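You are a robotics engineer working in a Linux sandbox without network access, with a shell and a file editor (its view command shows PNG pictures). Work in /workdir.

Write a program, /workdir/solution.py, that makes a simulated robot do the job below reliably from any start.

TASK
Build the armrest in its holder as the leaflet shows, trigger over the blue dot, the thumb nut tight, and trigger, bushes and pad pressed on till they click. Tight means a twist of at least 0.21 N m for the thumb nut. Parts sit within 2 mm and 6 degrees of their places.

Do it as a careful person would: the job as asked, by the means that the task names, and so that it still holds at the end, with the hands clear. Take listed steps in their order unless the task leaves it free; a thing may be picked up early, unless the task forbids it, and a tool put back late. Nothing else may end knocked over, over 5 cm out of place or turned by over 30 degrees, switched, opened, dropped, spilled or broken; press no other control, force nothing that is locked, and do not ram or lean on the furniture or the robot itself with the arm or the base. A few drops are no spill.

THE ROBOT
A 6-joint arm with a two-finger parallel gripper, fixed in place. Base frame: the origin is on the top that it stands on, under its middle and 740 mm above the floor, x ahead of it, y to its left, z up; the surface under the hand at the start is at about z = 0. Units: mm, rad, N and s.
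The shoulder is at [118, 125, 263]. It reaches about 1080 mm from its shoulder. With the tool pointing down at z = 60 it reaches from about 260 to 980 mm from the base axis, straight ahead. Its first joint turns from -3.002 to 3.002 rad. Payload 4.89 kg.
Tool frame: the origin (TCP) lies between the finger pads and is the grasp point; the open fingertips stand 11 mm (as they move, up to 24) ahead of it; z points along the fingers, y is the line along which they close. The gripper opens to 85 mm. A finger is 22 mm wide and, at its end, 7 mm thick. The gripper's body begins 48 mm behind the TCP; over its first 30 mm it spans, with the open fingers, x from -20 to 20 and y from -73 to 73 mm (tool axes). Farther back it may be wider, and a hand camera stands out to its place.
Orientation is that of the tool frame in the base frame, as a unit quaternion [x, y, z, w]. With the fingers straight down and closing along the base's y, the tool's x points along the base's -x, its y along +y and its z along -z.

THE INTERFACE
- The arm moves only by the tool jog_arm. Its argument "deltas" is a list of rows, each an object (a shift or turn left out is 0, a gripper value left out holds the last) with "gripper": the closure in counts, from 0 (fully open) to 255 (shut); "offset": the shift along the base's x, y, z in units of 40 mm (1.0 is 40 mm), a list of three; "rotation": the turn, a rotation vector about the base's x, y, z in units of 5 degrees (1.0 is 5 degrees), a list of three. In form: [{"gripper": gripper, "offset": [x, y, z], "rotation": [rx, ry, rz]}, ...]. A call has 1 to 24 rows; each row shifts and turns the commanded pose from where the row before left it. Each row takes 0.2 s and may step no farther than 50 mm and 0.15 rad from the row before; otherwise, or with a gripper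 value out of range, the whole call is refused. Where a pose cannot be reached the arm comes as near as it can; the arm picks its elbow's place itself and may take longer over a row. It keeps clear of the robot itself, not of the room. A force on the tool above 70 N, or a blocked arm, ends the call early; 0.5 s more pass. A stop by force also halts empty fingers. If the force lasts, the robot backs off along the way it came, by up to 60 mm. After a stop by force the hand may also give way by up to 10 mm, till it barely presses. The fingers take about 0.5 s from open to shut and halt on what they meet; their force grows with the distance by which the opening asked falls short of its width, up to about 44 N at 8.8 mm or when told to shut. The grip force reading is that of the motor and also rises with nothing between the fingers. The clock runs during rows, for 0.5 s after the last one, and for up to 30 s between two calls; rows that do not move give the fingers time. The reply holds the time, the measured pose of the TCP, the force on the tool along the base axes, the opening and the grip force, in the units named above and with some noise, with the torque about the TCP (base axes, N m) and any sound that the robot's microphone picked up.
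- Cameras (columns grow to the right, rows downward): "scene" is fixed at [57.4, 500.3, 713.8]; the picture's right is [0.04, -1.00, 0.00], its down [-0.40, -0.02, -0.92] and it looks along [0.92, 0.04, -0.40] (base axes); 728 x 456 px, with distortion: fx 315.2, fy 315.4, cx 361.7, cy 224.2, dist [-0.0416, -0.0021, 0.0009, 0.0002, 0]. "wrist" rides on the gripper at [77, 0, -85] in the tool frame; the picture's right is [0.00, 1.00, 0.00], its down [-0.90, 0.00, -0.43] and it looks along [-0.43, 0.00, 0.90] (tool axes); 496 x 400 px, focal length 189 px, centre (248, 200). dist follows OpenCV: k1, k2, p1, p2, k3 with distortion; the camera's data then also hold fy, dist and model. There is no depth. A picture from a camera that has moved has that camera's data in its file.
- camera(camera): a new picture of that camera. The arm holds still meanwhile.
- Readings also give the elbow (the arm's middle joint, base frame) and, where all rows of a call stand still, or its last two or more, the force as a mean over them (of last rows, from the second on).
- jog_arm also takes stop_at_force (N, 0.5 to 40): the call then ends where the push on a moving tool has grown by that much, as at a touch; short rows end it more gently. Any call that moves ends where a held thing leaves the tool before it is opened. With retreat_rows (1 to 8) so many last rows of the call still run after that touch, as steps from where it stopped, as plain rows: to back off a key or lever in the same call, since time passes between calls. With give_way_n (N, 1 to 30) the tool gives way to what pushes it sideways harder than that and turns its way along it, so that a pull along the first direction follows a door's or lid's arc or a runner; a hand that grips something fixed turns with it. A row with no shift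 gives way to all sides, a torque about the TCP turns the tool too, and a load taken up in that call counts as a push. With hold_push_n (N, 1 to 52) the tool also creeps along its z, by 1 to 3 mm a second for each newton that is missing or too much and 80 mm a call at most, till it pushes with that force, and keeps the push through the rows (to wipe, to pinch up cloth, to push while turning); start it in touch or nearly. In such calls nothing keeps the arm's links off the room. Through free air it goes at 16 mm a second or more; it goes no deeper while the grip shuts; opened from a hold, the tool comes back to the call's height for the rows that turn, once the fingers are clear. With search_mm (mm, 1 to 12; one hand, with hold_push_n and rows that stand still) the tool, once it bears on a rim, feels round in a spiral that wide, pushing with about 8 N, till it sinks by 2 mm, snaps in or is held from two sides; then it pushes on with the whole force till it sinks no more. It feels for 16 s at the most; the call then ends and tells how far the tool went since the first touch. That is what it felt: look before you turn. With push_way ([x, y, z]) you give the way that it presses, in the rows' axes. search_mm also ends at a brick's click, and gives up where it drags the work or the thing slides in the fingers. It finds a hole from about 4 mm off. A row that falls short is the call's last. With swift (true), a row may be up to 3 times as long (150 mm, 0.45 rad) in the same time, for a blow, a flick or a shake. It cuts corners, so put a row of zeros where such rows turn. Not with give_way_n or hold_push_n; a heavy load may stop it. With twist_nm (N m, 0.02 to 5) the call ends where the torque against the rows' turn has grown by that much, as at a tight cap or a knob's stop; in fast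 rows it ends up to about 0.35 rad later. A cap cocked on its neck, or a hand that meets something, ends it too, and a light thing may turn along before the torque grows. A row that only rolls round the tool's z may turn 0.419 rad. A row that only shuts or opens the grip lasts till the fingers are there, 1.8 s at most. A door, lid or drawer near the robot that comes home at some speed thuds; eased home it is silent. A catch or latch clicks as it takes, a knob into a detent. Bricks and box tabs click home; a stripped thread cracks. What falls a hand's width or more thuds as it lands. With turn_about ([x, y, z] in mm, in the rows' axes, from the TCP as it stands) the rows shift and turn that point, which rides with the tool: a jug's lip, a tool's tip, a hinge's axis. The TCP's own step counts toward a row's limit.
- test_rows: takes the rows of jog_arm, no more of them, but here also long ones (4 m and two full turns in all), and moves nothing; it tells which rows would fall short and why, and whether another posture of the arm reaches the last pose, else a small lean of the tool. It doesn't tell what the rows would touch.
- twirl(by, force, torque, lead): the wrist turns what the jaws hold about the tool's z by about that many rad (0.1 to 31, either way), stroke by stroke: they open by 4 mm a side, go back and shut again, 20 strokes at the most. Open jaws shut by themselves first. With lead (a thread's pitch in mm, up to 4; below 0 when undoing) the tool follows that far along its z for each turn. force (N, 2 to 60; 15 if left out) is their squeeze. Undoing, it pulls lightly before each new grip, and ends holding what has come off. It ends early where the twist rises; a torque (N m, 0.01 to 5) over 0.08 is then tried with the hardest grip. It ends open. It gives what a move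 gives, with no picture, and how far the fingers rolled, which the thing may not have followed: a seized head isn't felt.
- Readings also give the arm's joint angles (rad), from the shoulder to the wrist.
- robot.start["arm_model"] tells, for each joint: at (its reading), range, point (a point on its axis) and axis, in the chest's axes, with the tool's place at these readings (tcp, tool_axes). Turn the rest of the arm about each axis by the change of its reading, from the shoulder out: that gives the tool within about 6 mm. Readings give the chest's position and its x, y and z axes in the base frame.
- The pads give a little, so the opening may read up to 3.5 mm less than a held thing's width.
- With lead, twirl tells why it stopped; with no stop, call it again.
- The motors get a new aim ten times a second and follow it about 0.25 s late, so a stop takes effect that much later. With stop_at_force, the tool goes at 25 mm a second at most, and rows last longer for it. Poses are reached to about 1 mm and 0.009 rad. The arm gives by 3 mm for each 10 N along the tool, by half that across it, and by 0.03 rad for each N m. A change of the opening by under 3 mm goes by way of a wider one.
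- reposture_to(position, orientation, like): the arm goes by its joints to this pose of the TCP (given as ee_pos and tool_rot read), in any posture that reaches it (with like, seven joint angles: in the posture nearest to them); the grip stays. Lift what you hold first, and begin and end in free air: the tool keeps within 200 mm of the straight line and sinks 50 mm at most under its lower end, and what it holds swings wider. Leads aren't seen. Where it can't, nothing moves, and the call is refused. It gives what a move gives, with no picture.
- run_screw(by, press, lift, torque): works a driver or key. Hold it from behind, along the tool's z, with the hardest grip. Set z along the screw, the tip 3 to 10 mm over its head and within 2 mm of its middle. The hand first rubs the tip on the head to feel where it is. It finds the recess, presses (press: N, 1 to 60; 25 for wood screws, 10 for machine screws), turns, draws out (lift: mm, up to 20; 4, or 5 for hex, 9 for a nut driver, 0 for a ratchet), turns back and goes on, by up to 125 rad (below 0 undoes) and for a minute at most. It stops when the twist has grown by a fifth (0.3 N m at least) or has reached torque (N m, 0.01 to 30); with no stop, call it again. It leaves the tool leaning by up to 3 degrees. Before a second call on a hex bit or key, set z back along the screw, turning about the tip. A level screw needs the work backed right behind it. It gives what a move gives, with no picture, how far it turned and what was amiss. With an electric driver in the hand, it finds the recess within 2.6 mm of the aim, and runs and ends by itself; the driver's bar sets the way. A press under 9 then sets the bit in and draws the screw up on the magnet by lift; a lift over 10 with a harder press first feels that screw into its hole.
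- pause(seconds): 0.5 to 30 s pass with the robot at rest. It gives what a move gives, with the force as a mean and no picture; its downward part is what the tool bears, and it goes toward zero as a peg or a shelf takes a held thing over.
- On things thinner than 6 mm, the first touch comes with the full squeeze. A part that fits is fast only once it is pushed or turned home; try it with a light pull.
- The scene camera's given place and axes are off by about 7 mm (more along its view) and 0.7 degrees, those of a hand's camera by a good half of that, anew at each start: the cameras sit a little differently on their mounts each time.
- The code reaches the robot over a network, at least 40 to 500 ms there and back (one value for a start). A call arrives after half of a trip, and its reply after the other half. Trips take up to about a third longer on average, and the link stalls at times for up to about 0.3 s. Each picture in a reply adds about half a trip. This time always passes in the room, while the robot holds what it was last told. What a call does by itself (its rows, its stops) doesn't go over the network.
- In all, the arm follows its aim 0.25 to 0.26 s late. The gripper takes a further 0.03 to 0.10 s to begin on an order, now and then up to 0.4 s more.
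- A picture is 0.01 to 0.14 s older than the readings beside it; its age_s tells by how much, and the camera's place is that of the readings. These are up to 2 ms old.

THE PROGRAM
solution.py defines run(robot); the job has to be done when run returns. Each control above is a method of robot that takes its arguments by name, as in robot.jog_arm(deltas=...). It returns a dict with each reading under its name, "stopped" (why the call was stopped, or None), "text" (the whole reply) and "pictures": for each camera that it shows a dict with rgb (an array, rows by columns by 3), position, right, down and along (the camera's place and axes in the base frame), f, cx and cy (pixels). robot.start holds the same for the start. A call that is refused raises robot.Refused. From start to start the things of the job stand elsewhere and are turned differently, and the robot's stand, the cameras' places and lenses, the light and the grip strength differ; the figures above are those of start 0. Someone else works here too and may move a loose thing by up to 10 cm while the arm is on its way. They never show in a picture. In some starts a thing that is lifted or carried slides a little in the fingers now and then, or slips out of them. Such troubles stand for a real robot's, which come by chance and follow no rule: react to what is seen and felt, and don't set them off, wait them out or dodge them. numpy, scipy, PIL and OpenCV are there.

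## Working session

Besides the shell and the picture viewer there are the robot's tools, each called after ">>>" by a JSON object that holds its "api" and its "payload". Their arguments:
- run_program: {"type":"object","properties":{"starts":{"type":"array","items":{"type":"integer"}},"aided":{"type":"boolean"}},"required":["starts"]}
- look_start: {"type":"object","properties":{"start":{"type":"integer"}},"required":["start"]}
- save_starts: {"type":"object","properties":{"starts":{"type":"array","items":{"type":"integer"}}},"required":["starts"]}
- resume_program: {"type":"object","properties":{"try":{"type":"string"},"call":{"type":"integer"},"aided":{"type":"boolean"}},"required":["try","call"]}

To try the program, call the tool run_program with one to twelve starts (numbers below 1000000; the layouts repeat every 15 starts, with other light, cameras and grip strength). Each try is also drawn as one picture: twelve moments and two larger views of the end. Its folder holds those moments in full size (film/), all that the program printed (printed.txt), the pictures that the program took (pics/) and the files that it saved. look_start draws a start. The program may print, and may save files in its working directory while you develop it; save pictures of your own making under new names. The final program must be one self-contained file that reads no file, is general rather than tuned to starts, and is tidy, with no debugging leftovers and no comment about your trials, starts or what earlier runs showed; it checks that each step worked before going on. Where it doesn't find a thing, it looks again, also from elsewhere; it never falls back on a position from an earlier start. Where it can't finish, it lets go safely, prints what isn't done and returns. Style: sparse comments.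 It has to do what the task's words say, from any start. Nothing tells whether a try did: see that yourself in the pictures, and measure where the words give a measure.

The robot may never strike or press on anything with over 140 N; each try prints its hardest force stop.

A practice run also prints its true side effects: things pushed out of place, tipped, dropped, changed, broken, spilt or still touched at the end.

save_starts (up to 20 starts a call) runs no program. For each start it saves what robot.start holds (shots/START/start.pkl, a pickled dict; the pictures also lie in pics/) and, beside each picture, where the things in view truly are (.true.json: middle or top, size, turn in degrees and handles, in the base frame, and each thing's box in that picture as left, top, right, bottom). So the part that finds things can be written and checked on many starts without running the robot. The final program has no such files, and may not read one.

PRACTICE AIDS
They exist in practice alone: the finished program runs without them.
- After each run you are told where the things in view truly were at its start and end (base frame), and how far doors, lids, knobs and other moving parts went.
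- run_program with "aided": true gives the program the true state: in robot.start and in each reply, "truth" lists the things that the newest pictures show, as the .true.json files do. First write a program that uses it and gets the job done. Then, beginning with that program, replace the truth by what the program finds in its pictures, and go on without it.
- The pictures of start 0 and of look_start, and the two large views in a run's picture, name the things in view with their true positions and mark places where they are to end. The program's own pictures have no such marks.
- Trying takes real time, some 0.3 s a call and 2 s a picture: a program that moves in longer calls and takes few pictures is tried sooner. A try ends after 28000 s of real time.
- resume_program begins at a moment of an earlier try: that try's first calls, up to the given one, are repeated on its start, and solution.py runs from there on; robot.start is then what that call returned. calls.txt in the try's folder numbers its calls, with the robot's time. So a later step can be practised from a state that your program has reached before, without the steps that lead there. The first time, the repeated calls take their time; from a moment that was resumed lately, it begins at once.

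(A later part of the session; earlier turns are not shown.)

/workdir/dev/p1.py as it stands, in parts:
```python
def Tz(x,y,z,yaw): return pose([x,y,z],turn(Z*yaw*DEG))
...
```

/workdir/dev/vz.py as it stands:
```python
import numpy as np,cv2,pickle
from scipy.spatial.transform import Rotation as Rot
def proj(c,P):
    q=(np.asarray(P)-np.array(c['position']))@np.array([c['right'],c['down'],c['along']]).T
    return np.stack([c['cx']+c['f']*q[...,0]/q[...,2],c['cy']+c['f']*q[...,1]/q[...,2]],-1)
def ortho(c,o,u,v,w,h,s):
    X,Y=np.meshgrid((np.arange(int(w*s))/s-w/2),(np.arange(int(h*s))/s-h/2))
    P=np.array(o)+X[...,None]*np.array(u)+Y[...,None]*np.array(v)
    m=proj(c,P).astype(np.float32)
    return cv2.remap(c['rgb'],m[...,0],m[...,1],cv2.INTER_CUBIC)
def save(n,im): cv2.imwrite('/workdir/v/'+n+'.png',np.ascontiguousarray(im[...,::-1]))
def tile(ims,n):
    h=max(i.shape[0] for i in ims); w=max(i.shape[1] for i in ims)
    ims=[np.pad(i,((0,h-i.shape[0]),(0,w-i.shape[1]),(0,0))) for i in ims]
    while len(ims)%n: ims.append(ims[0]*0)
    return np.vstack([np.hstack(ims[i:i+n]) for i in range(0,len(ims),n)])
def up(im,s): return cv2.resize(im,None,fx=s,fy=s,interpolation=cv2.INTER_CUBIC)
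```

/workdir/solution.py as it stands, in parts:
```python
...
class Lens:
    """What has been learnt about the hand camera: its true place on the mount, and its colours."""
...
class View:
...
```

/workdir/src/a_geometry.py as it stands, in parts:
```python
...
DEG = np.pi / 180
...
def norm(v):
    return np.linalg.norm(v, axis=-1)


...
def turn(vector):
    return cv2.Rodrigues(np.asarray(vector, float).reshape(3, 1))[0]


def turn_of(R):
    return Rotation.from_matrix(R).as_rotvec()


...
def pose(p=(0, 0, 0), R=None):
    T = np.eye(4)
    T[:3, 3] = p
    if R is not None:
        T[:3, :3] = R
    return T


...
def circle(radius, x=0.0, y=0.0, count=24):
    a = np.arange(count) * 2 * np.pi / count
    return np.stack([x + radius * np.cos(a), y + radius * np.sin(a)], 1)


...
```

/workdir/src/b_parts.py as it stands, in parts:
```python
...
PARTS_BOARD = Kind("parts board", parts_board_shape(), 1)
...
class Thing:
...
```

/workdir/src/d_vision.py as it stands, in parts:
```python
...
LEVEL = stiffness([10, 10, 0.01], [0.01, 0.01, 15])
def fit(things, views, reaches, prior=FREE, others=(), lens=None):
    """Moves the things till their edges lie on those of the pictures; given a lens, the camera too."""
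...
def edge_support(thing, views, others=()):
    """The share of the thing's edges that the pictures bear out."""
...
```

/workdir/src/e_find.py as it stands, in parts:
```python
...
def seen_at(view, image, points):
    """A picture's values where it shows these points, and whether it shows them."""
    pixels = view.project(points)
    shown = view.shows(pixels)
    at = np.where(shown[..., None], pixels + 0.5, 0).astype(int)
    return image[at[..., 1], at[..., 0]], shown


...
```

>>> {"api": "run_program", "payload": {"starts": [15,16,17,18,19,20,21,22], "aided": true}}

```text
start 15: the program ran to its end; ended at 44 s after 28 calls; force stops 0; side effects: none; picture: runs/020_start15/film.png
truly, at the start (base frame, mm): armrest column middle [901.0, -75.0, 60.0], turned 26.0 degrees; armrest sleeve middle [1112.0, 74.0, 68.0], turned -68.0 degrees; ball plunger middle [732.0, 157.0, 8.0], turned 80.0 degrees; ball plunger middle [724.0, 32.0, 20.0], turned -9.0 degrees; glide ring middle [504.0, 111.0, 26.0], turned -176.0 degrees; swivel plate middle [722.0, -80.0, 17.0], turned -176.0 degrees; steel washer middle [689.0, 49.0, 25.0], turned -176.0 degrees; height trigger middle [603.0, 164.0, 22.0], turned -91.0 degrees; thumb nut middle [731.0, 216.0, 13.0], turned -147.0 degrees; pad bush middle [498.0, -84.0, 20.0], turned -13.0 degrees; pad bush middle [687.0, 221.0, 8.0], turned 150.0 degrees; soft arm pad middle [909.0, 195.0, 24.0], turned -75.0 degrees; grease tin middle [370.0, -230.0, 36.0], turned 180.0 degrees; small parts board middle [600.0, 38.0, 15.0], turned -176.0 degrees; leaflet middle [788.0, -231.0, 133.0], turned -180.0 degrees
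truly, at the end (base frame, mm): armrest column middle [901.0, -75.0, 60.0], turned 26.0 degrees; armrest sleeve middle [1112.0, 74.0, 68.0], turned -68.0 degrees; ball plunger middle [732.0, 157.0, 8.0], turned 80.0 degrees; ball plunger middle [724.0, 32.0, 20.0], turned -9.0 degrees; glide ring middle [504.0, 111.0, 26.0], turned -176.0 degrees; swivel plate middle [722.0, -80.0, 17.0], turned -176.0 degrees; steel washer middle [689.0, 49.0, 25.0], turned -176.0 degrees; height trigger middle [603.0, 164.0, 22.0], turned -91.0 degrees; thumb nut middle [731.0, 216.0, 13.0], turned -147.0 degrees; pad bush middle [498.0, -84.0, 20.0], turned -13.0 degrees; pad bush middle [687.0, 221.0, 8.0], turned 150.0 degrees; soft arm pad middle [909.0, 195.0, 24.0], turned -75.0 degrees; sleeve board middle [1048.0, 109.0, 19.0], turned -175.0 degrees; leaflet middle [788.0, -231.0, 133.0], turned -180.0 degrees; spares carton middle [1250.0, -230.0, 35.0], turned -176.0 degrees; small parts board middle [600.0, 38.0, 15.0], turned -176.0 degrees

start 16: the program ran to its end; ended at 49 s after 30 calls; force stops 0; side effects: none; picture: runs/020_start16/film.png
truly, at the start (base frame, mm): armrest column middle [865.0, -39.0, 60.0], turned 6.0 degrees; armrest sleeve middle [1067.0, 175.0, 56.0], turned 171.0 degrees; ball plunger middle [691.0, -123.0, 8.0], turned -6.0 degrees; ball plunger middle [462.0, 156.0, 8.0], turned -121.0 degrees; glide ring middle [480.0, 95.0, 26.0], turned -180.0 degrees; swivel plate middle [394.0, 15.0, 16.0], turned 154.0 degrees; steel washer middle [660.0, 20.0, 25.0], turned -180.0 degrees; height trigger middle [720.0, 35.0, 8.0], turned 80.0 degrees; thumb nut middle [573.0, 150.0, 6.0], turned -124.0 degrees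; pad bush middle [497.0, -91.0, 20.0], turned -38.0 degrees; pad bush middle [720.0, -72.0, 8.0], turned 115.0 degrees; soft arm pad middle [1080.0, -23.0, 27.0], turned -61.0 degrees; grease tin middle [370.0, -280.0, 36.0], turned 180.0 degrees
truly, at the end (base frame, mm): armrest column middle [865.0, -39.0, 60.0], turned 6.0 degrees; armrest sleeve middle [1067.0, 175.0, 56.0], turned 171.0 degrees; ball plunger middle [691.0, -123.0, 8.0], turned -6.0 degrees; ball plunger middle [462.0, 156.0, 8.0], turned -121.0 degrees; glide ring middle [480.0, 95.0, 26.0], turned -180.0 degrees; swivel plate middle [394.0, 15.0, 16.0], turned 154.0 degrees; steel washer middle [660.0, 20.0, 25.0], turned -180.0 degrees; height trigger middle [720.0, 35.0, 8.0], turned 80.0 degrees; thumb nut middle [573.0, 150.0, 6.0], turned -124.0 degrees; pad bush middle [497.0, -91.0, 20.0], turned -38.0 degrees; pad bush middle [720.0, -72.0, 8.0], turned 115.0 degrees; soft arm pad middle [1080.0, -23.0, 27.0], turned -61.0 degrees; sleeve board middle [1067.0, 21.0, 19.0], turned 176.0 degrees; leaflet middle [824.0, -258.0, 133.0], turned -179.0 degrees; spares carton middle [1250.0, -280.0, 35.0], turned -176.0 degrees; small parts board middle [570.0, 15.0, 15.0], turned -180.0 degrees

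start 17: the program ran to its end; ended at 48 s after 32 calls; force stops 0; side effects: none; picture: runs/020_start17/film.png
truly, at the start (base frame, mm): armrest column middle [810.0, 75.0, 11.0], turned 86.0 degrees; armrest sleeve middle [908.0, 149.0, 69.0], turned -158.0 degrees; ball plunger middle [718.0, 108.0, 8.0], turned 42.0 degrees; ball plunger middle [684.0, 202.0, 8.0], turned -35.0 degrees; glide ring middle [448.0, 93.0, 26.0], turned -171.0 degrees; swivel plate middle [790.0, -83.0, 9.0], turned -173.0 degrees; steel washer middle [637.0, 48.0, 25.0], turned -171.0 degrees; height trigger middle [545.0, -54.0, 34.0], turned -23.0 degrees; thumb nut middle [754.0, 153.0, 14.0], turned 81.0 degrees; pad bush middle [488.0, 211.0, 8.0], turned -2.0 degrees; pad bush middle [730.0, 45.0, 8.0], turned -127.0 degrees; soft arm pad middle [1077.0, 294.0, 23.0], turned -41.0 degrees
truly, at the end (base frame, mm): armrest column middle [810.0, 75.0, 11.0], turned 86.0 degrees; armrest sleeve middle [908.0, 149.0, 69.0], turned -158.0 degrees; ball plunger middle [718.0, 108.0, 8.0], turned 42.0 degrees; ball plunger middle [684.0, 202.0, 8.0], turned -35.0 degrees; glide ring middle [448.0, 93.0, 26.0], turned -171.0 degrees; swivel plate middle [790.0, -83.0, 9.0], turned -173.0 degrees; steel washer middle [637.0, 48.0, 25.0], turned -171.0 degrees; height trigger middle [545.0, -54.0, 34.0], turned -23.0 degrees; thumb nut middle [754.0, 153.0, 14.0], turned 81.0 degrees; pad bush middle [488.0, 211.0, 8.0], turned -2.0 degrees; pad bush middle [730.0, 45.0, 8.0], turned -127.0 degrees; soft arm pad middle [1077.0, 294.0, 23.0], turned -41.0 degrees; sleeve board middle [1030.0, 151.0, 19.0], turned 177.0 degrees

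start 18: the program ran to its end; ended at 66 s after 32 calls; force stops 0; side effects: none; picture: runs/020_start18/film.png
truly, at the start (base frame, mm): armrest column middle [770.0, 138.0, 72.0], turned 152.0 degrees; armrest sleeve middle [930.0, 196.0, 68.0], turned 66.0 degrees; ball plunger middle [547.0, 100.0, 16.0], turned 140.0 degrees; ball plunger middle [491.0, 96.0, 16.0], turned 115.0 degrees; glide ring middle [329.0, -139.0, 26.0], turned -140.0 degrees; swivel plate middle [586.0, 56.0, 9.0], turned -141.0 degrees; steel washer middle [515.0, -81.0, 25.0], turned -140.0 degrees; height trigger middle [573.0, 260.0, 22.0], turned -82.0 degrees; thumb nut middle [563.0, -145.0, 18.0], turned 145.0 degrees; pad bush middle [394.0, -269.0, 20.0], turned 29.0 degrees; pad bush middle [213.0, -125.0, 8.0], turned 49.0 degrees; soft arm pad middle [709.0, 329.0, 23.0], turned 170.0 degrees; grease tin middle [495.0, -467.0, 36.0], turned -135.0 degrees; leaflet middle [751.0, -197.0, 133.0], turned -135.0 degrees; small parts board middle [449.0, -143.0, 15.0], turned -140.0 degrees
truly, at the end (base frame, mm): armrest column middle [770.0, 138.0, 72.0], turned 152.0 degrees; armrest sleeve middle [930.0, 196.0, 68.0], turned 66.0 degrees; ball plunger middle [547.0, 100.0, 16.0], turned 140.0 degrees; ball plunger middle [491.0, 96.0, 16.0], turned 115.0 degrees; glide ring middle [329.0, -139.0, 26.0], turned -140.0 degrees; swivel plate middle [586.0, 56.0, 9.0], turned -141.0 degrees; steel washer middle [515.0, -81.0, 25.0], turned -140.0 degrees; height trigger middle [573.0, 260.0, 22.0], turned -82.0 degrees; thumb nut middle [563.0, -145.0, 18.0], turned 145.0 degrees; pad bush middle [394.0, -269.0, 20.0], turned 29.0 degrees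; pad bush middle [213.0, -125.0, 8.0], turned 49.0 degrees; soft arm pad middle [709.0, 329.0, 23.0], turned 170.0 degrees; spares carton middle [1117.0, 156.0, 35.0], turned -131.0 degrees; sleeve board middle [834.0, 234.0, 19.0], turned -124.0 degrees; leaflet middle [751.0, -197.0, 133.0], turned -135.0 degrees

start 19: the program ran to its end; ended at 56 s after 33 calls; force stops 0; side effects: none; picture: runs/020_start19/film.png
truly, at the start (base frame, mm): armrest column middle [820.0, -634.0, 60.0], turned -104.0 degrees; armrest sleeve middle [681.0, -459.0, 56.0], turned -2.0 degrees; ball plunger middle [361.0, -244.0, 8.0], turned 72.0 degrees; glide ring middle [528.0, -72.0, 26.0], turned 139.0 degrees; swivel plate middle [648.0, -78.0, 15.0], turned -61.0 degrees; steel washer middle [615.0, -247.0, 25.0], turned 139.0 degrees; height trigger middle [464.0, -184.0, 34.0], turned -172.0 degrees; thumb nut middle [856.0, -390.0, 6.0], turned 85.0 degrees; pad bush middle [556.0, -511.0, 8.0], turned 120.0 degrees; pad bush middle [547.0, -171.0, 20.0], turned 129.0 degrees; soft arm pad middle [1012.0, -412.0, 23.0], turned 69.0 degrees; small parts board middle [543.0, -192.0, 15.0], turned 139.0 degrees; leaflet middle [430.0, -588.0, 133.0], turned 133.0 degrees
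truly, at the end (base frame, mm): armrest column middle [820.0, -634.0, 60.0], turned -104.0 degrees; armrest sleeve middle [681.0, -459.0, 56.0], turned -2.0 degrees; ball plunger middle [361.0, -244.0, 8.0], turned 72.0 degrees; glide ring middle [528.0, -72.0, 26.0], turned 139.0 degrees; swivel plate middle [648.0, -78.0, 15.0], turned -61.0 degrees; height trigger middle [464.0, -184.0, 34.0], turned -172.0 degrees; thumb nut middle [856.0, -390.0, 6.0], turned 85.0 degrees; pad bush middle [556.0, -511.0, 8.0], turned 120.0 degrees; pad bush middle [547.0, -171.0, 20.0], turned 129.0 degrees; soft arm pad middle [1012.0, -412.0, 23.0], turned 69.0 degrees; sleeve board middle [962.0, -571.0, 19.0], turned 143.0 degrees; leaflet middle [430.0, -588.0, 133.0], turned 133.0 degrees; spares carton middle [792.0, -976.0, 35.0], turned 139.0 degrees

start 20: the program ran to its end; ended at 60 s after 31 calls; force stops 0; side effects: none; picture: runs/020_start20/film.png
truly, at the start (base frame, mm): armrest column middle [480.0, -241.0, 60.0], turned 35.0 degrees; armrest sleeve middle [441.0, -20.0, 68.0], turned 59.0 degrees; ball plunger middle [395.0, -742.0, 20.0], turned 135.0 degrees; ball plunger middle [422.0, -311.0, 8.0], turned 88.0 degrees; glide ring middle [292.0, -727.0, 26.0], turned -85.0 degrees; swivel plate middle [445.0, -492.0, 20.0], turned 95.0 degrees; steel washer middle [351.0, -541.0, 25.0], turned -85.0 degrees; height trigger middle [541.0, -622.0, 22.0], turned 144.0 degrees; thumb nut middle [331.0, -343.0, 14.0], turned 43.0 degrees; pad bush middle [473.0, -723.0, 20.0], turned 173.0 degrees; pad bush middle [202.0, -500.0, 8.0], turned 123.0 degrees; soft arm pad middle [270.0, -184.0, 27.0], turned 103.0 degrees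; small parts board middle [364.0, -630.0, 15.0], turned -85.0 degrees
truly, at the end (base frame, mm): armrest column middle [480.0, -241.0, 60.0], turned 35.0 degrees; armrest sleeve middle [441.0, -20.0, 68.0], turned 59.0 degrees; ball plunger middle [395.0, -742.0, 20.0], turned 135.0 degrees; ball plunger middle [422.0, -311.0, 8.0], turned 88.0 degrees; glide ring middle [292.0, -727.0, 26.0], turned -85.0 degrees; swivel plate middle [445.0, -492.0, 20.0], turned 95.0 degrees; steel washer middle [351.0, -541.0, 25.0], turned -85.0 degrees; height trigger middle [541.0, -622.0, 22.0], turned 144.0 degrees; thumb nut middle [331.0, -343.0, 14.0], turned 43.0 degrees; pad bush middle [473.0, -723.0, 20.0], turned 173.0 degrees; pad bush middle [202.0, -500.0, 8.0], turned 123.0 degrees; soft arm pad middle [270.0, -184.0, 27.0], turned 103.0 degrees; leaflet middle [662.0, -314.0, 133.0], turned -92.0 degrees; sleeve board middle [363.0, -100.0, 19.0], turned -90.0 degrees; spares carton middle [680.0, 100.0, 35.0], turned -86.0 degrees

start 21: the program ran to its end; ended at 49 s after 31 calls; force stops 0; side effects: none; picture: runs/020_start21/film.png
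truly, at the start (base frame, mm): armrest column middle [967.0, 56.0, 11.0], turned 17.0 degrees; armrest sleeve middle [1065.0, 170.0, 68.0], turned 148.0 degrees; ball plunger middle [714.0, -19.0, 8.0], turned 103.0 degrees; ball plunger middle [772.0, 290.0, 8.0], turned 159.0 degrees; glide ring middle [473.0, 157.0, 26.0], turned 174.0 degrees; swivel plate middle [677.0, 225.0, 16.0], turned -88.0 degrees; steel washer middle [645.0, 65.0, 25.0], turned 174.0 degrees; height trigger middle [459.0, 250.0, 22.0], turned 10.0 degrees; thumb nut middle [828.0, 2.0, 6.0], turned 13.0 degrees; pad bush middle [807.0, 133.0, 8.0], turned -29.0 degrees; pad bush middle [527.0, 54.0, 20.0], turned -119.0 degrees; soft arm pad middle [1012.0, 414.0, 23.0], turned 66.0 degrees; small parts board middle [555.0, 69.0, 15.0], turned 174.0 degrees; grease tin middle [370.0, -180.0, 36.0], turned 180.0 degrees; leaflet middle [823.0, -181.0, 133.0], turned 179.0 degrees
truly, at the end (base frame, mm): armrest column middle [967.0, 56.0, 11.0], turned 17.0 degrees; armrest sleeve middle [1065.0, 170.0, 68.0], turned 148.0 degrees; ball plunger middle [714.0, -19.0, 8.0], turned 103.0 degrees; ball plunger middle [772.0, 290.0, 8.0], turned 159.0 degrees; glide ring middle [473.0, 157.0, 26.0], turned 174.0 degrees; swivel plate middle [677.0, 225.0, 16.0], turned -88.0 degrees; steel washer middle [645.0, 65.0, 25.0], turned 174.0 degrees; height trigger middle [459.0, 250.0, 22.0], turned 10.0 degrees; thumb nut middle [828.0, 2.0, 6.0], turned 13.0 degrees; pad bush middle [807.0, 133.0, 8.0], turned -29.0 degrees; pad bush middle [527.0, 54.0, 20.0], turned -119.0 degrees; soft arm pad middle [1012.0, 414.0, 23.0], turned 66.0 degrees; grease tin middle [370.0, -180.0,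 36.0], turned 180.0 degrees; small parts board middle [555.0, 69.0, 15.0], turned 174.0 degrees

start 22: the program ran to its end; ended at 48 s after 31 calls; force stops 0; side effects: none; picture: runs/020_start22/film.png
truly, at the start (base frame, mm): armrest column middle [819.0, -277.0, 72.0], turned -148.0 degrees; armrest sleeve middle [703.0, -420.0, 56.0], turned 156.0 degrees; ball plunger middle [217.0, -379.0, 20.0], turned -62.0 degrees; ball plunger middle [530.0, -364.0, 8.0], turned 13.0 degrees; glide ring middle [170.0, -260.0, 26.0], turned -180.0 degrees; swivel plate middle [428.0, -398.0, 9.0], turned 108.0 degrees; steel washer middle [350.0, -335.0, 25.0], turned -180.0 degrees; height trigger middle [398.0, -197.0, 22.0], turned 15.0 degrees; thumb nut middle [594.0, -312.0, 6.0], turned 109.0 degrees; pad bush middle [418.0, -256.0, 8.0], turned 164.0 degrees; pad bush middle [314.0, -227.0, 20.0], turned 57.0 degrees; soft arm pad middle [818.0, -118.0, 23.0], turned 46.0 degrees
truly, at the end (base frame, mm): armrest column middle [819.0, -277.0, 72.0], turned -148.0 degrees; armrest sleeve middle [703.0, -420.0, 56.0], turned 156.0 degrees; ball plunger middle [217.0, -379.0, 20.0], turned -62.0 degrees; ball plunger middle [530.0, -364.0, 8.0], turned 13.0 degrees; glide ring middle [170.0, -260.0, 26.0], turned -180.0 degrees; swivel plate middle [428.0, -398.0, 9.0], turned 108.0 degrees; steel washer middle [350.0, -335.0, 25.0], turned -180.0 degrees; height trigger middle [398.0, -197.0, 22.0], turned 15.0 degrees; thumb nut middle [594.0, -312.0, 6.0], turned 109.0 degrees; pad bush middle [418.0, -256.0, 8.0], turned 164.0 degrees; pad bush middle [314.0, -227.0, 20.0], turned 57.0 degrees; soft arm pad middle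 [818.0, -118.0, 23.0], turned 46.0 degrees; sleeve board middle [809.0, -265.0, 19.0], turned -177.0 degrees; spares carton middle [950.0, -630.0, 35.0], turned -176.0 degrees
```

>>> {"api": "run_program", "payload": {"starts": [23,24,25,26,27,28,29], "aided": true}}

```text
start 23: the program ran to its end; ended at 51 s after 32 calls; force stops 0; side effects: none; picture: runs/021_start23/film.png
truly, at the start (base frame, mm): armrest column middle [842.0, 360.0, 72.0], turned 50.0 degrees; armrest sleeve middle [880.0, 251.0, 68.0], turned -145.0 degrees; ball plunger middle [364.0, -259.0, 8.0], turned 115.0 degrees; ball plunger middle [587.0, -155.0, 8.0], turned 115.0 degrees; glide ring middle [323.0, -153.0, 26.0], turned -130.0 degrees; swivel plate middle [650.0, 19.0, 9.0], turned -61.0 degrees; steel washer middle [495.0, -63.0, 25.0], turned -130.0 degrees; height trigger middle [277.0, -33.0, 22.0], turned 30.0 degrees; thumb nut middle [406.0, 92.0, 6.0], turned -102.0 degrees; pad bush middle [363.0, -121.0, 23.0], turned -119.0 degrees; pad bush middle [411.0, -283.0, 16.0], turned -7.0 degrees; soft arm pad middle [672.0, 366.0, 21.0], turned 51.0 degrees
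truly, at the end (base frame, mm): armrest column middle [842.0, 360.0, 72.0], turned 50.0 degrees; armrest sleeve middle [880.0, 251.0, 68.0], turned -145.0 degrees; ball plunger middle [364.0, -259.0, 8.0], turned 115.0 degrees; ball plunger middle [587.0, -155.0, 8.0], turned 115.0 degrees; glide ring middle [323.0, -153.0, 26.0], turned -130.0 degrees; swivel plate middle [650.0, 19.0, 9.0], turned -61.0 degrees; steel washer middle [495.0, -63.0, 25.0], turned -130.0 degrees; height trigger middle [277.0, -33.0, 22.0], turned 30.0 degrees; thumb nut middle [406.0, 92.0, 6.0], turned -102.0 degrees; pad bush middle [363.0, -121.0, 23.0], turned -119.0 degrees; pad bush middle [411.0, -283.0, 16.0], turned -7.0 degrees; soft arm pad middle [672.0, 366.0, 21.0], turned 51.0 degrees; spares carton middle [1117.0, 155.0, 35.0], turned -131.0 degrees; leaflet middle [799.0, -150.0, 133.0], turned -133.0 degrees; sleeve board middle [773.0, 264.0, 19.0], turned -122.0 degrees

start 24: the program ran to its end; ended at 53 s after 33 calls; force stops 0; side effects: none; picture: runs/021_start24/film.png
truly, at the start (base frame, mm): armrest column middle [856.0, -43.0, 60.0], turned -119.0 degrees; armrest sleeve middle [1052.0, -147.0, 68.0], turned 137.0 degrees; ball plunger middle [643.0, 117.0, 20.0], turned -17.0 degrees; ball plunger middle [712.0, -19.0, 8.0], turned 14.0 degrees; glide ring middle [473.0, 124.0, 26.0], turned 167.0 degrees; swivel plate middle [437.0, -58.0, 21.0], turned 137.0 degrees; steel washer middle [632.0, 11.0, 25.0], turned 167.0 degrees; height trigger middle [769.0, -22.0, 22.0], turned 165.0 degrees; thumb nut middle [556.0, -24.0, 18.0], turned 69.0 degrees; pad bush middle [862.0, 18.0, 16.0], turned -151.0 degrees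; pad bush middle [630.0, -193.0, 8.0], turned -133.0 degrees; soft arm pad middle [1035.0, 149.0, 15.0], turned -166.0 degrees; small parts board middle [543.0, 26.0, 15.0], turned 167.0 degrees
truly, at the end (base frame, mm): armrest column middle [856.0, -43.0, 60.0], turned -119.0 degrees; armrest sleeve middle [1052.0, -147.0, 68.0], turned 137.0 degrees; ball plunger middle [643.0, 117.0, 20.0], turned -17.0 degrees; ball plunger middle [712.0, -19.0, 8.0], turned 14.0 degrees; glide ring middle [473.0, 124.0, 26.0], turned 167.0 degrees; swivel plate middle [437.0, -58.0, 21.0], turned 137.0 degrees; steel washer middle [632.0, 11.0, 25.0], turned 167.0 degrees; height trigger middle [769.0, -22.0, 22.0], turned 165.0 degrees; thumb nut middle [556.0, -24.0, 18.0], turned 69.0 degrees; pad bush middle [862.0, 18.0, 16.0], turned -151.0 degrees; pad bush middle [630.0, -193.0, 8.0], turned -133.0 degrees; soft arm pad middle [1035.0, 149.0, 15.0], turned -166.0 degrees; sleeve board middle [1044.0, -84.0, 19.0], turned -172.0 degrees; leaflet middle [810.0, -329.0, 133.0], turned 180.0 degrees; spares carton middle [1250.0, -330.0, 35.0], turned -176.0 degrees

start 25: the program ran to its end; ended at 61 s after 33 calls; force stops 0; side effects: none; picture: runs/021_start25/film.png
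truly, at the start (base frame, mm): armrest column middle [1088.0, 96.0, 72.0], turned 7.0 degrees; armrest sleeve middle [856.0, 142.0, 56.0], turned 4.0 degrees; glide ring middle [468.0, 7.0, 26.0], turned -177.0 degrees; swivel plate middle [877.0, -75.0, 9.0], turned -96.0 degrees; steel washer middle [652.0, -58.0, 25.0], turned -177.0 degrees; height trigger middle [430.0, -78.0, 22.0], turned 170.0 degrees; thumb nut middle [754.0, 7.0, 11.0], turned -96.0 degrees; pad bush middle [394.0, -23.0, 8.0], turned 165.0 degrees; pad bush middle [621.0, 115.0, 8.0], turned -154.0 degrees; soft arm pad middle [1031.0, 225.0, 24.0], turned 101.0 degrees; grease tin middle [370.0, -330.0, 36.0], turned 180.0 degrees
truly, at the end (base frame, mm): armrest column middle [1088.0, 96.0, 72.0], turned 7.0 degrees; armrest sleeve middle [856.0, 142.0, 56.0], turned 4.0 degrees; ball plunger middle [827.0, 22.0, 16.0], turned 7.0 degrees; glide ring middle [468.0, 7.0, 26.0], turned -177.0 degrees; swivel plate middle [877.0, -75.0, 9.0], turned -96.0 degrees; steel washer middle [652.0, -58.0, 25.0], turned -177.0 degrees; height trigger middle [430.0, -78.0, 22.0], turned 170.0 degrees; thumb nut middle [754.0, 7.0, 11.0], turned -96.0 degrees; pad bush middle [394.0, -23.0, 8.0], turned 165.0 degrees; pad bush middle [621.0, 115.0, 8.0], turned -154.0 degrees; soft arm pad middle [1031.0, 225.0, 24.0], turned 101.0 degrees; sleeve board middle [1084.0, 92.0, 19.0], turned -170.0 degrees

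start 26: the program ran to its end; ended at 58 s after 32 calls; force stops 0; side effects: none; picture: runs/021_start26/film.png
truly, at the start (base frame, mm): armrest column middle [420.0, 49.0, 72.0], turned 140.0 degrees; armrest sleeve middle [451.0, -192.0, 56.0], turned 54.0 degrees; ball plunger middle [220.0, -475.0, 8.0], turned 88.0 degrees; ball plunger middle [458.0, -687.0, 20.0], turned -52.0 degrees; glide ring middle [327.0, -663.0, 26.0], turned -89.0 degrees; swivel plate middle [513.0, -475.0, 21.0], turned 120.0 degrees; steel washer middle [398.0, -481.0, 25.0], turned -89.0 degrees; height trigger middle [362.0, -329.0, 22.0], turned -16.0 degrees; thumb nut middle [417.0, -737.0, 6.0], turned -152.0 degrees; pad bush middle [283.0, -626.0, 15.0], turned -16.0 degrees; pad bush middle [294.0, -401.0, 16.0], turned -53.0 degrees; soft arm pad middle [312.0, 42.0, 27.0], turned -86.0 degrees; leaflet middle [679.0, -340.0, 133.0], turned -90.0 degrees; sleeve board middle [353.0, -37.0, 19.0], turned -103.0 degrees
truly, at the end (base frame, mm): armrest column middle [420.0, 49.0, 72.0], turned 140.0 degrees; armrest sleeve middle [451.0, -192.0, 56.0], turned 54.0 degrees; ball plunger middle [220.0, -475.0, 8.0], turned 88.0 degrees; ball plunger middle [458.0, -687.0, 20.0], turned -52.0 degrees; glide ring middle [327.0, -663.0, 26.0], turned -89.0 degrees; swivel plate middle [513.0, -475.0, 21.0], turned 120.0 degrees; steel washer middle [398.0, -481.0, 25.0], turned -89.0 degrees; height trigger middle [362.0, -329.0, 22.0], turned -16.0 degrees; thumb nut middle [417.0, -737.0, 6.0], turned -152.0 degrees; pad bush middle [283.0, -626.0, 15.0], turned -16.0 degrees; pad bush middle [294.0, -401.0, 16.0], turned -53.0 degrees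; soft arm pad middle [312.0, 42.0, 27.0], turned -86.0 degrees; sleeve board middle [353.0, -37.0, 19.0], turned -103.0 degrees; small parts board middle [405.0, -571.0, 15.0], turned -89.0 degrees; leaflet middle [680.0, -378.0, 133.0], turned -93.0 degrees

start 27: the program ran to its end; ended at 45 s after 28 calls; force stops 0; side effects: none; picture: runs/021_start27/film.png
truly, at the start (base frame, mm): armrest column middle [1097.0, 166.0, 72.0], turned 85.0 degrees; armrest sleeve middle [810.0, 91.0, 56.0], turned 55.0 degrees; ball plunger middle [555.0, -21.0, 20.0], turned -61.0 degrees; ball plunger middle [790.0, -1.0, 8.0], turned 172.0 degrees; glide ring middle [497.0, 172.0, 26.0], turned 178.0 degrees; swivel plate middle [660.0, 268.0, 9.0], turned -60.0 degrees; steel washer middle [674.0, 91.0, 25.0], turned 178.0 degrees; height trigger middle [612.0, 138.0, 34.0], turned -180.0 degrees; pad bush middle [494.0, 296.0, 8.0], turned -73.0 degrees; pad bush middle [505.0, 224.0, 8.0], turned 172.0 degrees; soft arm pad middle [1038.0, 311.0, 21.0], turned -163.0 degrees; small parts board middle [584.0, 89.0, 15.0], turned 178.0 degrees; leaflet middle [717.0, -147.0, 133.0], turned -180.0 degrees; grease tin middle [370.0, -180.0, 36.0], turned 180.0 degrees
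truly, at the end (base frame, mm): armrest column middle [1097.0, 166.0, 72.0], turned 85.0 degrees; armrest sleeve middle [810.0, 91.0, 56.0], turned 55.0 degrees; ball plunger middle [555.0, -21.0, 20.0], turned -61.0 degrees; ball plunger middle [790.0, -1.0, 8.0], turned 172.0 degrees; glide ring middle [497.0, 172.0, 26.0], turned 178.0 degrees; swivel plate middle [660.0, 268.0, 9.0], turned -60.0 degrees; steel washer middle [674.0, 91.0, 25.0], turned 178.0 degrees; height trigger middle [612.0, 138.0, 34.0], turned -180.0 degrees; thumb nut middle [897.0, 84.0, 6.0], turned 6.0 degrees; pad bush middle [494.0, 296.0, 8.0], turned -73.0 degrees; pad bush middle [505.0, 224.0, 8.0], turned 172.0 degrees; soft arm pad middle [1038.0, 311.0, 21.0], turned -163.0 degrees; sleeve board middle [1066.0, 165.0, 19.0], turned -176.0 degrees; leaflet middle [717.0, -147.0, 133.0], turned -180.0 degrees; spares carton middle [1250.0, -180.0, 35.0], turned -176.0 degrees; small parts board middle [584.0, 89.0, 15.0], turned 178.0 degrees

start 28: the program ran to its end; ended at 52 s after 30 calls; force stops 0; side effects: none; picture: runs/021_start28/film.png
truly, at the start (base frame, mm): armrest column middle [803.0, 78.0, 60.0], turned -130.0 degrees; armrest sleeve middle [1121.0, 136.0, 68.0], turned -78.0 degrees; ball plunger middle [547.0, 75.0, 20.0], turned 171.0 degrees; ball plunger middle [626.0, 79.0, 20.0], turned -110.0 degrees; glide ring middle [499.0, 214.0, 26.0], turned 175.0 degrees; swivel plate middle [911.0, 49.0, 9.0], turned 83.0 degrees; steel washer middle [672.0, 124.0, 25.0], turned 175.0 degrees; height trigger middle [450.0, 231.0, 22.0], turned 37.0 degrees; thumb nut middle [910.0, 212.0, 12.0], turned -33.0 degrees;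 pad bush middle [734.0, 180.0, 8.0], turned -121.0 degrees; pad bush middle [576.0, 263.0, 8.0], turned -104.0 degrees; soft arm pad middle [811.0, 331.0, 19.0], turned -178.0 degrees
truly, at the end (base frame, mm): armrest column middle [803.0, 78.0, 60.0], turned -130.0 degrees; armrest sleeve middle [1121.0, 136.0, 68.0], turned -78.0 degrees; ball plunger middle [547.0, 75.0, 20.0], turned 171.0 degrees; ball plunger middle [626.0, 79.0, 20.0], turned -110.0 degrees; glide ring middle [499.0, 214.0, 26.0], turned 175.0 degrees; swivel plate middle [911.0, 49.0, 9.0], turned 83.0 degrees; steel washer middle [672.0, 124.0, 25.0], turned 175.0 degrees; height trigger middle [450.0, 231.0, 22.0], turned 37.0 degrees; thumb nut middle [910.0, 212.0, 12.0], turned -33.0 degrees; pad bush middle [734.0, 180.0, 8.0], turned -121.0 degrees; pad bush middle [576.0, 263.0, 8.0], turned -104.0 degrees; soft arm pad middle [811.0, 331.0, 19.0], turned -178.0 degrees; sleeve board middle [1122.0, 214.0, 19.0], turned -180.0 degrees; leaflet middle [860.0, -129.0, 133.0], turned 180.0 degrees

start 29: the program ran to its end; ended at 56 s after 32 calls; force stops 0; side effects: none; picture: runs/021_start29/film.png
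truly, at the start (base frame, mm): armrest column middle [1120.0, 115.0, 72.0], turned 75.0 degrees; armrest sleeve middle [1098.0, -95.0, 68.0], turned 95.0 degrees; ball plunger middle [730.0, 123.0, 8.0], turned 81.0 degrees; ball plunger middle [814.0, -22.0, 8.0], turned 4.0 degrees; glide ring middle [446.0, 56.0, 26.0], turned 179.0 degrees; swivel plate middle [532.0, -101.0, 33.0], turned 179.0 degrees; steel washer middle [624.0, -24.0, 25.0], turned 179.0 degrees; height trigger middle [888.0, -77.0, 22.0], turned -151.0 degrees; thumb nut middle [508.0, -175.0, 6.0], turned 162.0 degrees; pad bush middle [578.0, 137.0, 8.0], turned -136.0 degrees; pad bush middle [577.0, -161.0, 8.0], turned 18.0 degrees; soft arm pad middle [1005.0, 125.0, 26.0], turned -114.0 degrees; small parts board middle [534.0, -26.0, 15.0], turned 179.0 degrees; leaflet middle [685.0, -310.0, 133.0], turned -179.0 degrees; grease tin middle [370.0, -330.0, 36.0], turned 180.0 degrees
truly, at the end (base frame, mm): armrest column middle [1120.0, 115.0, 72.0], turned 75.0 degrees; armrest sleeve middle [1098.0, -95.0, 68.0], turned 95.0 degrees; ball plunger middle [730.0, 123.0, 8.0], turned 81.0 degrees; ball plunger middle [814.0, -22.0, 8.0], turned 4.0 degrees; glide ring middle [446.0, 56.0, 26.0], turned 179.0 degrees; swivel plate middle [532.0, -101.0, 33.0], turned 179.0 degrees; steel washer middle [624.0, -24.0, 25.0], turned 179.0 degrees; height trigger middle [888.0, -77.0, 22.0], turned -151.0 degrees; thumb nut middle [508.0, -175.0, 6.0], turned 162.0 degrees; pad bush middle [578.0, 137.0, 8.0], turned -136.0 degrees; pad bush middle [577.0, -161.0, 8.0], turned 18.0 degrees; soft arm pad middle [1005.0, 125.0, 26.0], turned -114.0 degrees; sleeve board middle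 [1070.0, 10.0, 19.0], turned -179.0 degrees; spares carton middle [1250.0, -330.0, 35.0], turned -176.0 degrees; leaflet middle [685.0, -310.0, 133.0], turned -179.0 degrees
```

```bash
cd /workdir; grep -h -A2 "^table" runs/02[01]_start*/log.txt | tr -d '\n' | sed 's/table/\ntable/g; s/  */ /g; s/#[^t]*t[^t]*//g' | cut -c1-200; echo; grep -h "STOP\|out of reach" runs/02[01]*/log.txt | cut -c1-250; grep -h "^[0-9] " runs/02[01]*/log.txt | tr '\n' ';'
cat > dev/sv.py <<'E'
import sys,pickle,glob; sys.path.insert(0,'/workdir'); sys.path.insert(0,'/workdir/dev')
from solution import *
from vz import *
def load(n):
    d=pickle.load(open(sorted(glob.glob(f'/workdir/runs/*_start{n}/survey.pkl'))[-1],'rb')); lens=Lens()
    View(d['start']['pictures']['wrist'],lens,85)
    V=[View(p,lens,85) for p in d['pics']]
    return lens,V[:d['high']],V[d['high']:],d['truth']
if __name__=='__main__':
    lens,high,low,truth=load(sys.argv[1]); save('a',tile([v.rgb for v in (high+low)[:16]],4))
E
python3 dev/sv.py 17
```

```text
table [823.68, 104.63, 0.0] up[0.0, 0.0]+ yaw89.5 [465.98 674.63] [[ 0.01 1. 0. 369.61] [ -1. 0.01 0. 1512.43]]table [808.0, 52.0, 0.0] up[0.0, 0.0]+ yaw90.0 [448. 648.] [[ 0. 1. 0. 411.] [ -1. 0. 0. 
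table [714.0, -430.0, 0.0] up[0.0, 0.0]+ yaw45.0 [458.21 653.37] [[ 0.71 0.71 0. 272.39] [ -0.71 0.71 0. 1477.3 ]]table [352.0, -344.0, 0.0] up[0.0, 0.0]+ yaw0.0 [456. 652.] [[ -1. -0. -0. 823.] [ -0.
table [820.2, 155.77, 0.0] up[0.0, 0.0]+ yaw0.5 [657.62 459.01] [[ -1. -0.01 -0. 1494.11] [ -0.01 1. 0. 325.14]]table [512.0, -296.0, 0.0] up[0.0, 0.0]+ yaw90.0 [452. 648.] [[ 0. 1. 0. 763.] [ -1. 0. 
table [808.0, 4.0, 0.0] up[0.0, 0.0]+ yaw0.0 [656. 456.] [[ -1. -0. -0. 1479.] [ 0. 1. 0. 467.]]table [817.93, 0.4, 0.0] up[0.0, 0.0]+ yaw89.4 [465.71 671.39] [[ 0.01 1. 0. 472.44] [ -1. 0.01 0. 1504.
table [812.0, 156.0, 0.0] up[0.0, 0.0]+ yaw90.0 [464. 660.] [[ 0. 1. 0. 323.] [ -1. 0. 0. 1487.]]table [864.0, 200.0, 0.0] up[0.0, 0.0]+ yaw0.0 [664. 460.] [[ -1. -0. -0. 1543.] [ 0. 1. 0. 275.]]table

#4  12r d=[-227.4, 250.3, 109.1] g0  -> t8.0 p[212.3, -227.7, 515.8] F[0.4, -0.4, -0.5] w85.6 gf0.0 STOP stopped in row 12: the arm was blocked (forearm on something outside); | the forearm leant on something, up to 128 N | hardest press of base, tru
#10  14r d=[-99.5, 457.9, 3.5] g0  -> t16.7 p[218.7, -317.6, 630.1] F[0.3, 0.7, 0.3] w85.4 gf0.1  | out of reach, approached as far as the arm can: row 9 (row 9: the arm would meet the robot's body; short by 14.0 mm and 0.017 rad)
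5 8 2.035860632;5 9 2.052362844;5 10 2.373007798;5 10 2.477223258;5 10 2.216551108;4 10 2.52305392;5 10 2.343684568;5 10 2.480855305;5 10 2.401813829;5 10 2.360807324;5 10 2.327323497;4 10 2.732171236;5 8 2.389887763;5 9 2.117313392;5 10 2.244311882;
```

View /workdir/v/a.png

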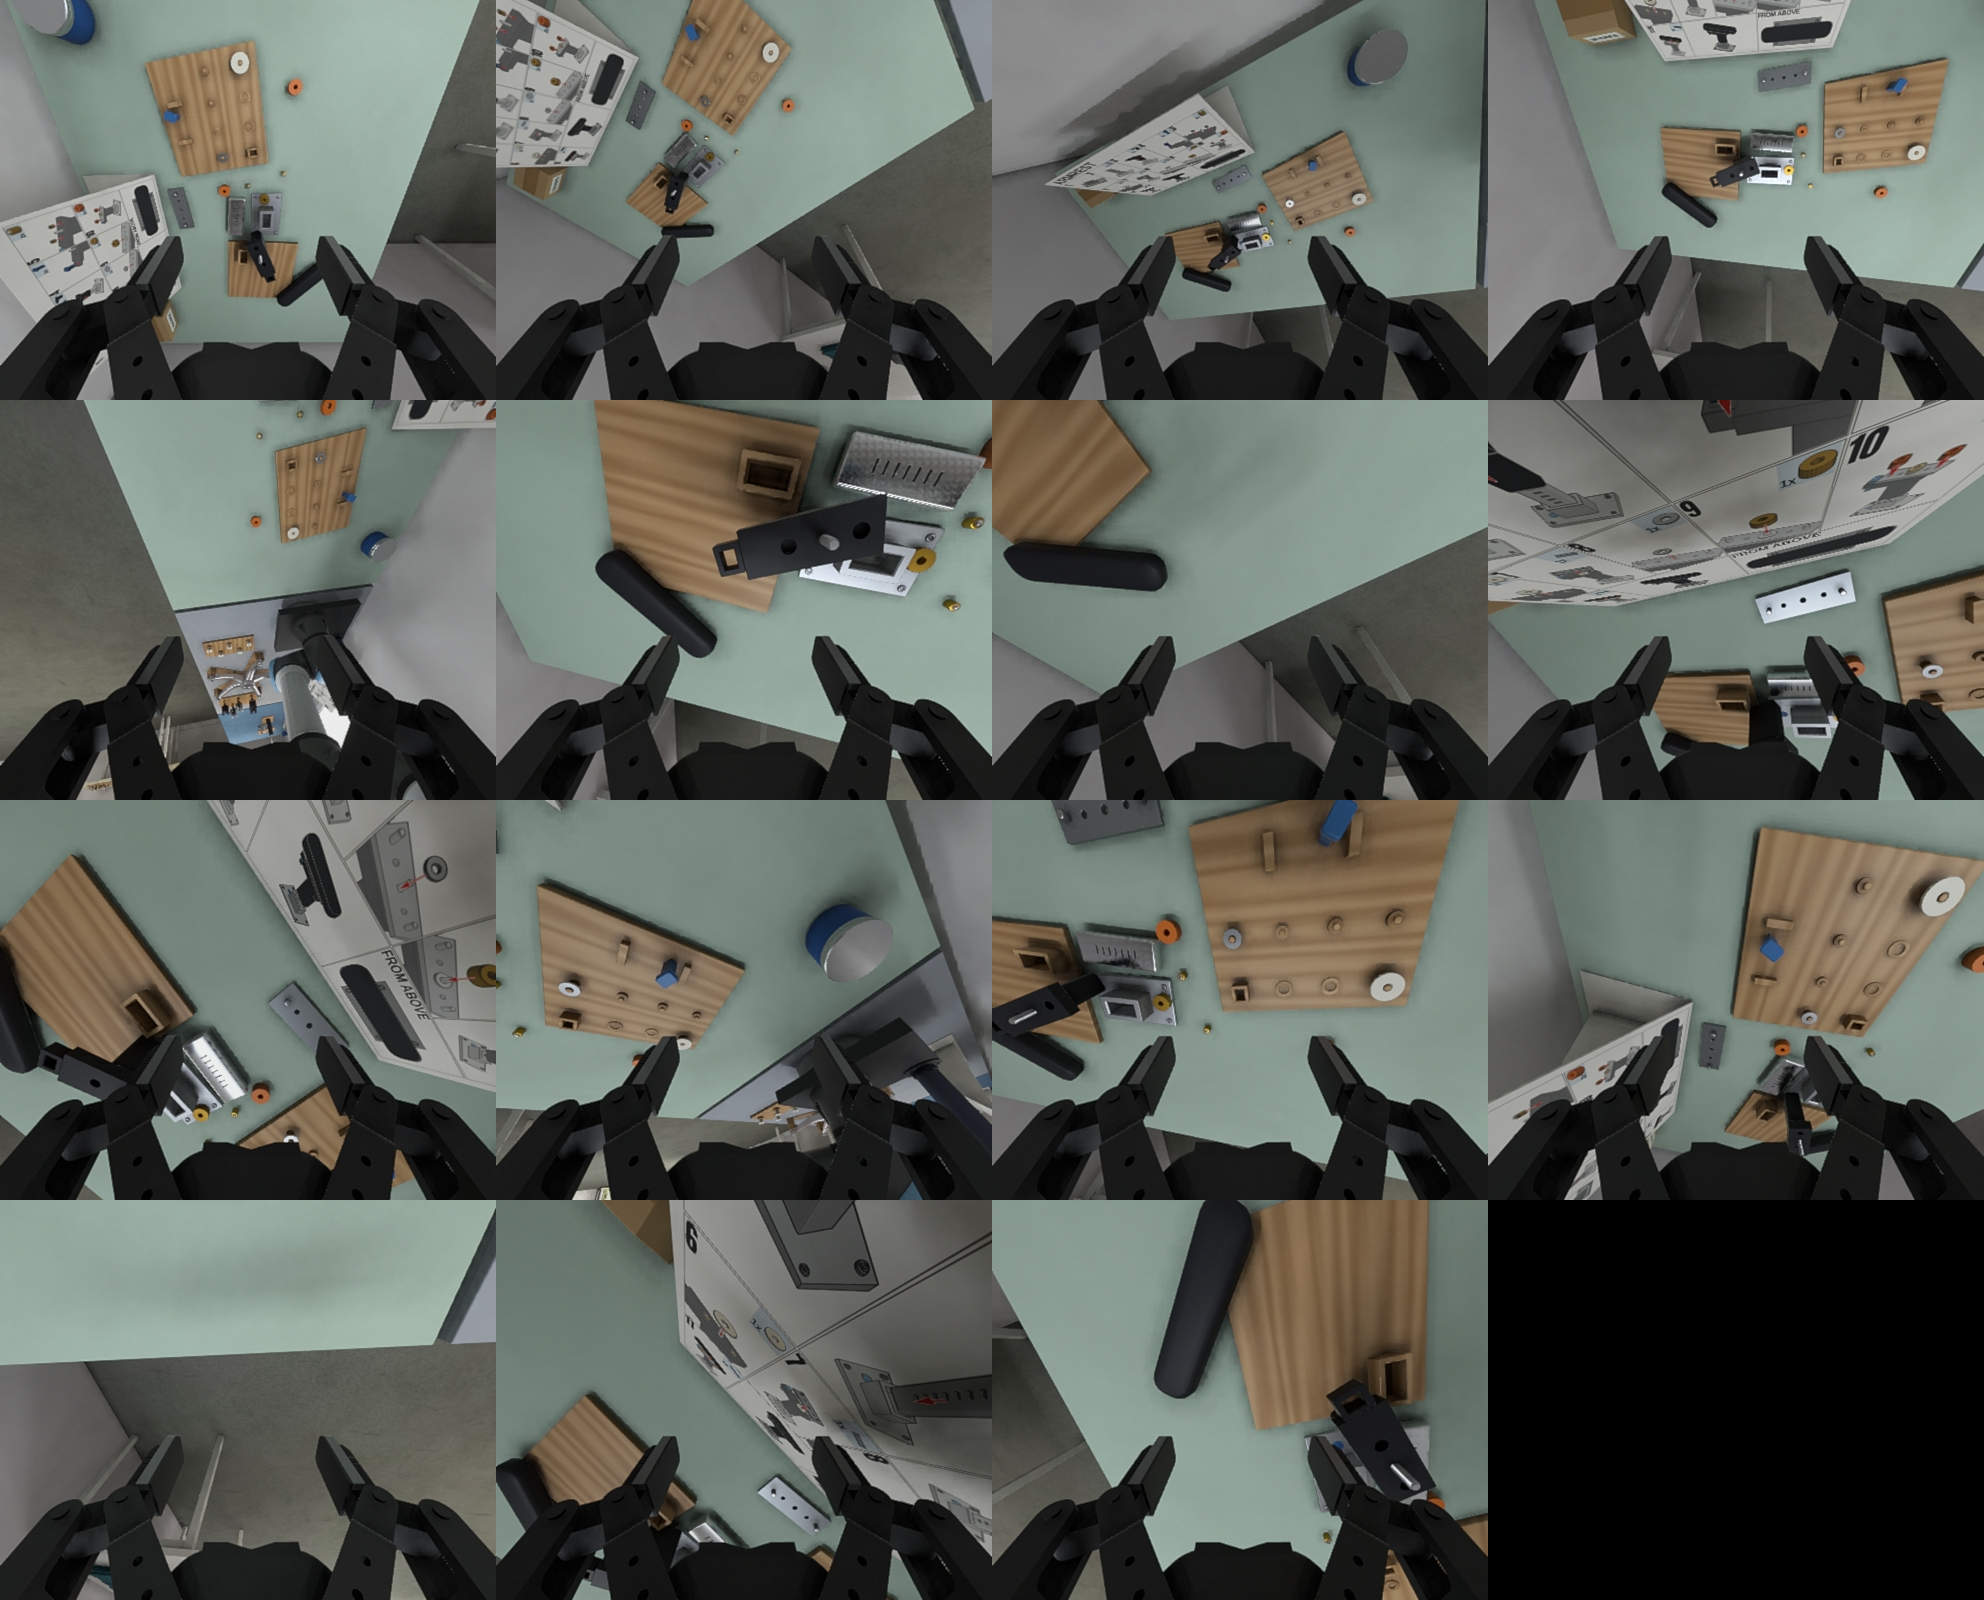

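```bash
cd /workdir; grep -l "leant" runs/02[01]*/log.txt; cat > dev/s3.py <<'E'
from sv import *
cols={'armrest column':(0,255,255),'armrest sleeve':(255,0,255),'ball plunger':(255,255,0),'glide ring':(255,255,255),'swivel plate':(128,128,255),'steel washer':(180,180,180),'height trigger':(0,80,255),'thumb nut':(0,255,0),'pad bush':(255,60,0),'soft arm pad':(160,0,160),'sleeve board':(160,110,60),'small parts board':(160,110,60),'spares carton':(255,160,160),'grease tin':(0,150,200),'table':(0,120,60)}
A=np.zeros((700,1000,3),np.uint8); B=A.copy(); rng=np.random.default_rng(0)
for n in range(15,30):
    lens,high,low,truth=load(n); b=[t for t in truth if t['name']=='small parts board'][0]
    board=Thing(PARTS_BOARD,Tz(*b['centre'][:2],0,b['yaw']+180*(0)))
    fit([board],low+high,(10,6,4,3,2,2),LEVEL,lens=lens)
    print(n,lens.correction[:3,3].round(1),(turn_of(lens.correction[:3,:3])/DEG).round(2),(board.pose[:2,3]-b['centre'][:2]).round(1),round(edge_support(board,low),2),lens.table_tint.round(2))
    for t in truth:
        if t['name'] not in cols: continue
        sz=np.array(t['size']); P=(rng.random((10,3))-.5)*sz*.55; P[:,2]=sz[2]*.35
        if t['tilt']>12: continue
        if t['name'] in('thumb nut','pad bush','glide ring','steel washer','ball plunger'):
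            a=rng.random(10)*7; P[:,0]=np.cos(a)*sz[0]*.34; P[:,1]=np.sin(a)*sz[0]*.34; P[:,2]=sz[2]*(.5 if t['name']!='ball plunger' else .2)
        if 'board' in t['name']: P[:,2]=12-sz[2]/2
        P=P@turn(Z*t['yaw']*DEG).T+t['centre']
        for v in low:
            if norm(v.eye-t['centre'])>420: continue
            val,sh=seen_at(v,v.tints,P)
            for g,w_,b_ in val[sh]:
                x=int(300+w_*230); cv2.circle(A,(x,int(300-g*600)),1,cols[t['name']],-1); cv2.circle(B,(x,int(150-b_*180)),1,cols[t['name']],-1)
for im,y0,sc,st in ((A,300,600,.1),(B,150,180,.5)):
    for w_ in np.arange(-1,3,.5): cv2.putText(im,f'{w_}',(int(300+w_*230),690),0,.4,(255,255,255)); cv2.line(im,(int(300+w_*230),660),(int(300+w_*230),680),(255,255,255))
    for k in range(-7,6): cv2.putText(im,f'{k*st:.1f} -',(0,int(y0-k*st*sc)+4),0,.4,(255,255,255))
for i,(k,c) in enumerate(cols.items()): cv2.putText(A,k,(60,15+14*i),0,.45,c)
save('a',np.hstack([A,B]))
E
python3 dev/s3.py
```

```text
runs/020_start20/log.txt
15 [ 4.  -2.4 -1.1] [ 0.44 -0.09 -0.17] [-0.1 -1. ] 0.59 [0.1  0.11 5.1 ]
16 [ 1.9 -2.5 -9.3] [-0.51 -0.07 -0.01] [0.1 0.7] 0.56 [ 0.12 -0.05  4.92]
17 [-1.  -1.9 -0.4] [ 0.07 -0.05  0.15] [-0.8  0.5] 0.6 [ 0.09 -0.06  5.02]
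18 [ 2.4 -4.5  3.8] [-0.13  0.09  0.11] [0.6 0.2] 0.64 [0.09 0.07 4.8 ]
19 [1.  1.6 0.1] [-0.37  0.16  0.02] [0.1 1.8] 0.69 [0.12 0.03 4.75]
20 [-1.9  0.5 -4. ] [-0.34 -0.01  0.01] [-0.3 -1.5] 0.66 [ 0.09 -0.04  4.95]
21 [ 1.2 -0.6 -1.6] [0.17 0.08 0.54] [1.4 0.7] 0.63 [0.08 0.08 5.23]
22 [-7.6 -2.5 -3.1] [-0.39  0.2   0.14] [0.1 1.3] 0.67 [ 0.09 -0.07  4.78]
23 [-1.5 -2.  -6.7] [-0.19  0.05  0.13] [-1.3 -0.6] 0.57 [ 0.09 -0.17  4.86]
24 [ 1.  -5.1 -2.3] [-0.04 -0.03  0.35] [1.1 0.4] 0.6 [0.11 0.08 4.83]
25 [ 1.8 -5.1  1.7] [ 0.3  -0.39 -0.08] [ 0.  -0.5] 0.66 [0.08 0.01 5.09]
26 [-2.8  0.9  1.1] [ 0.15 -0.41  0.02] [ 0.1 -0.6] 0.62 [0.11 0.02 5.12]
27 [-3.9 -3.   1. ] [ 0.18  0.54 -0.16] [ 1.2 -0.5] 0.59 [ 0.09 -0.12  4.86]
28 [ 2.5 -2.5  3.7] [-0.1   0.27  0.2 ] [-0.1  1.2] 0.6 [0.09 0.16 5.07]
29 [-0.1  1.9 -4.5] [0.17 0.14 0.24] [-0.5 -0.6] 0.53 [0.09 0.14 4.81]
```

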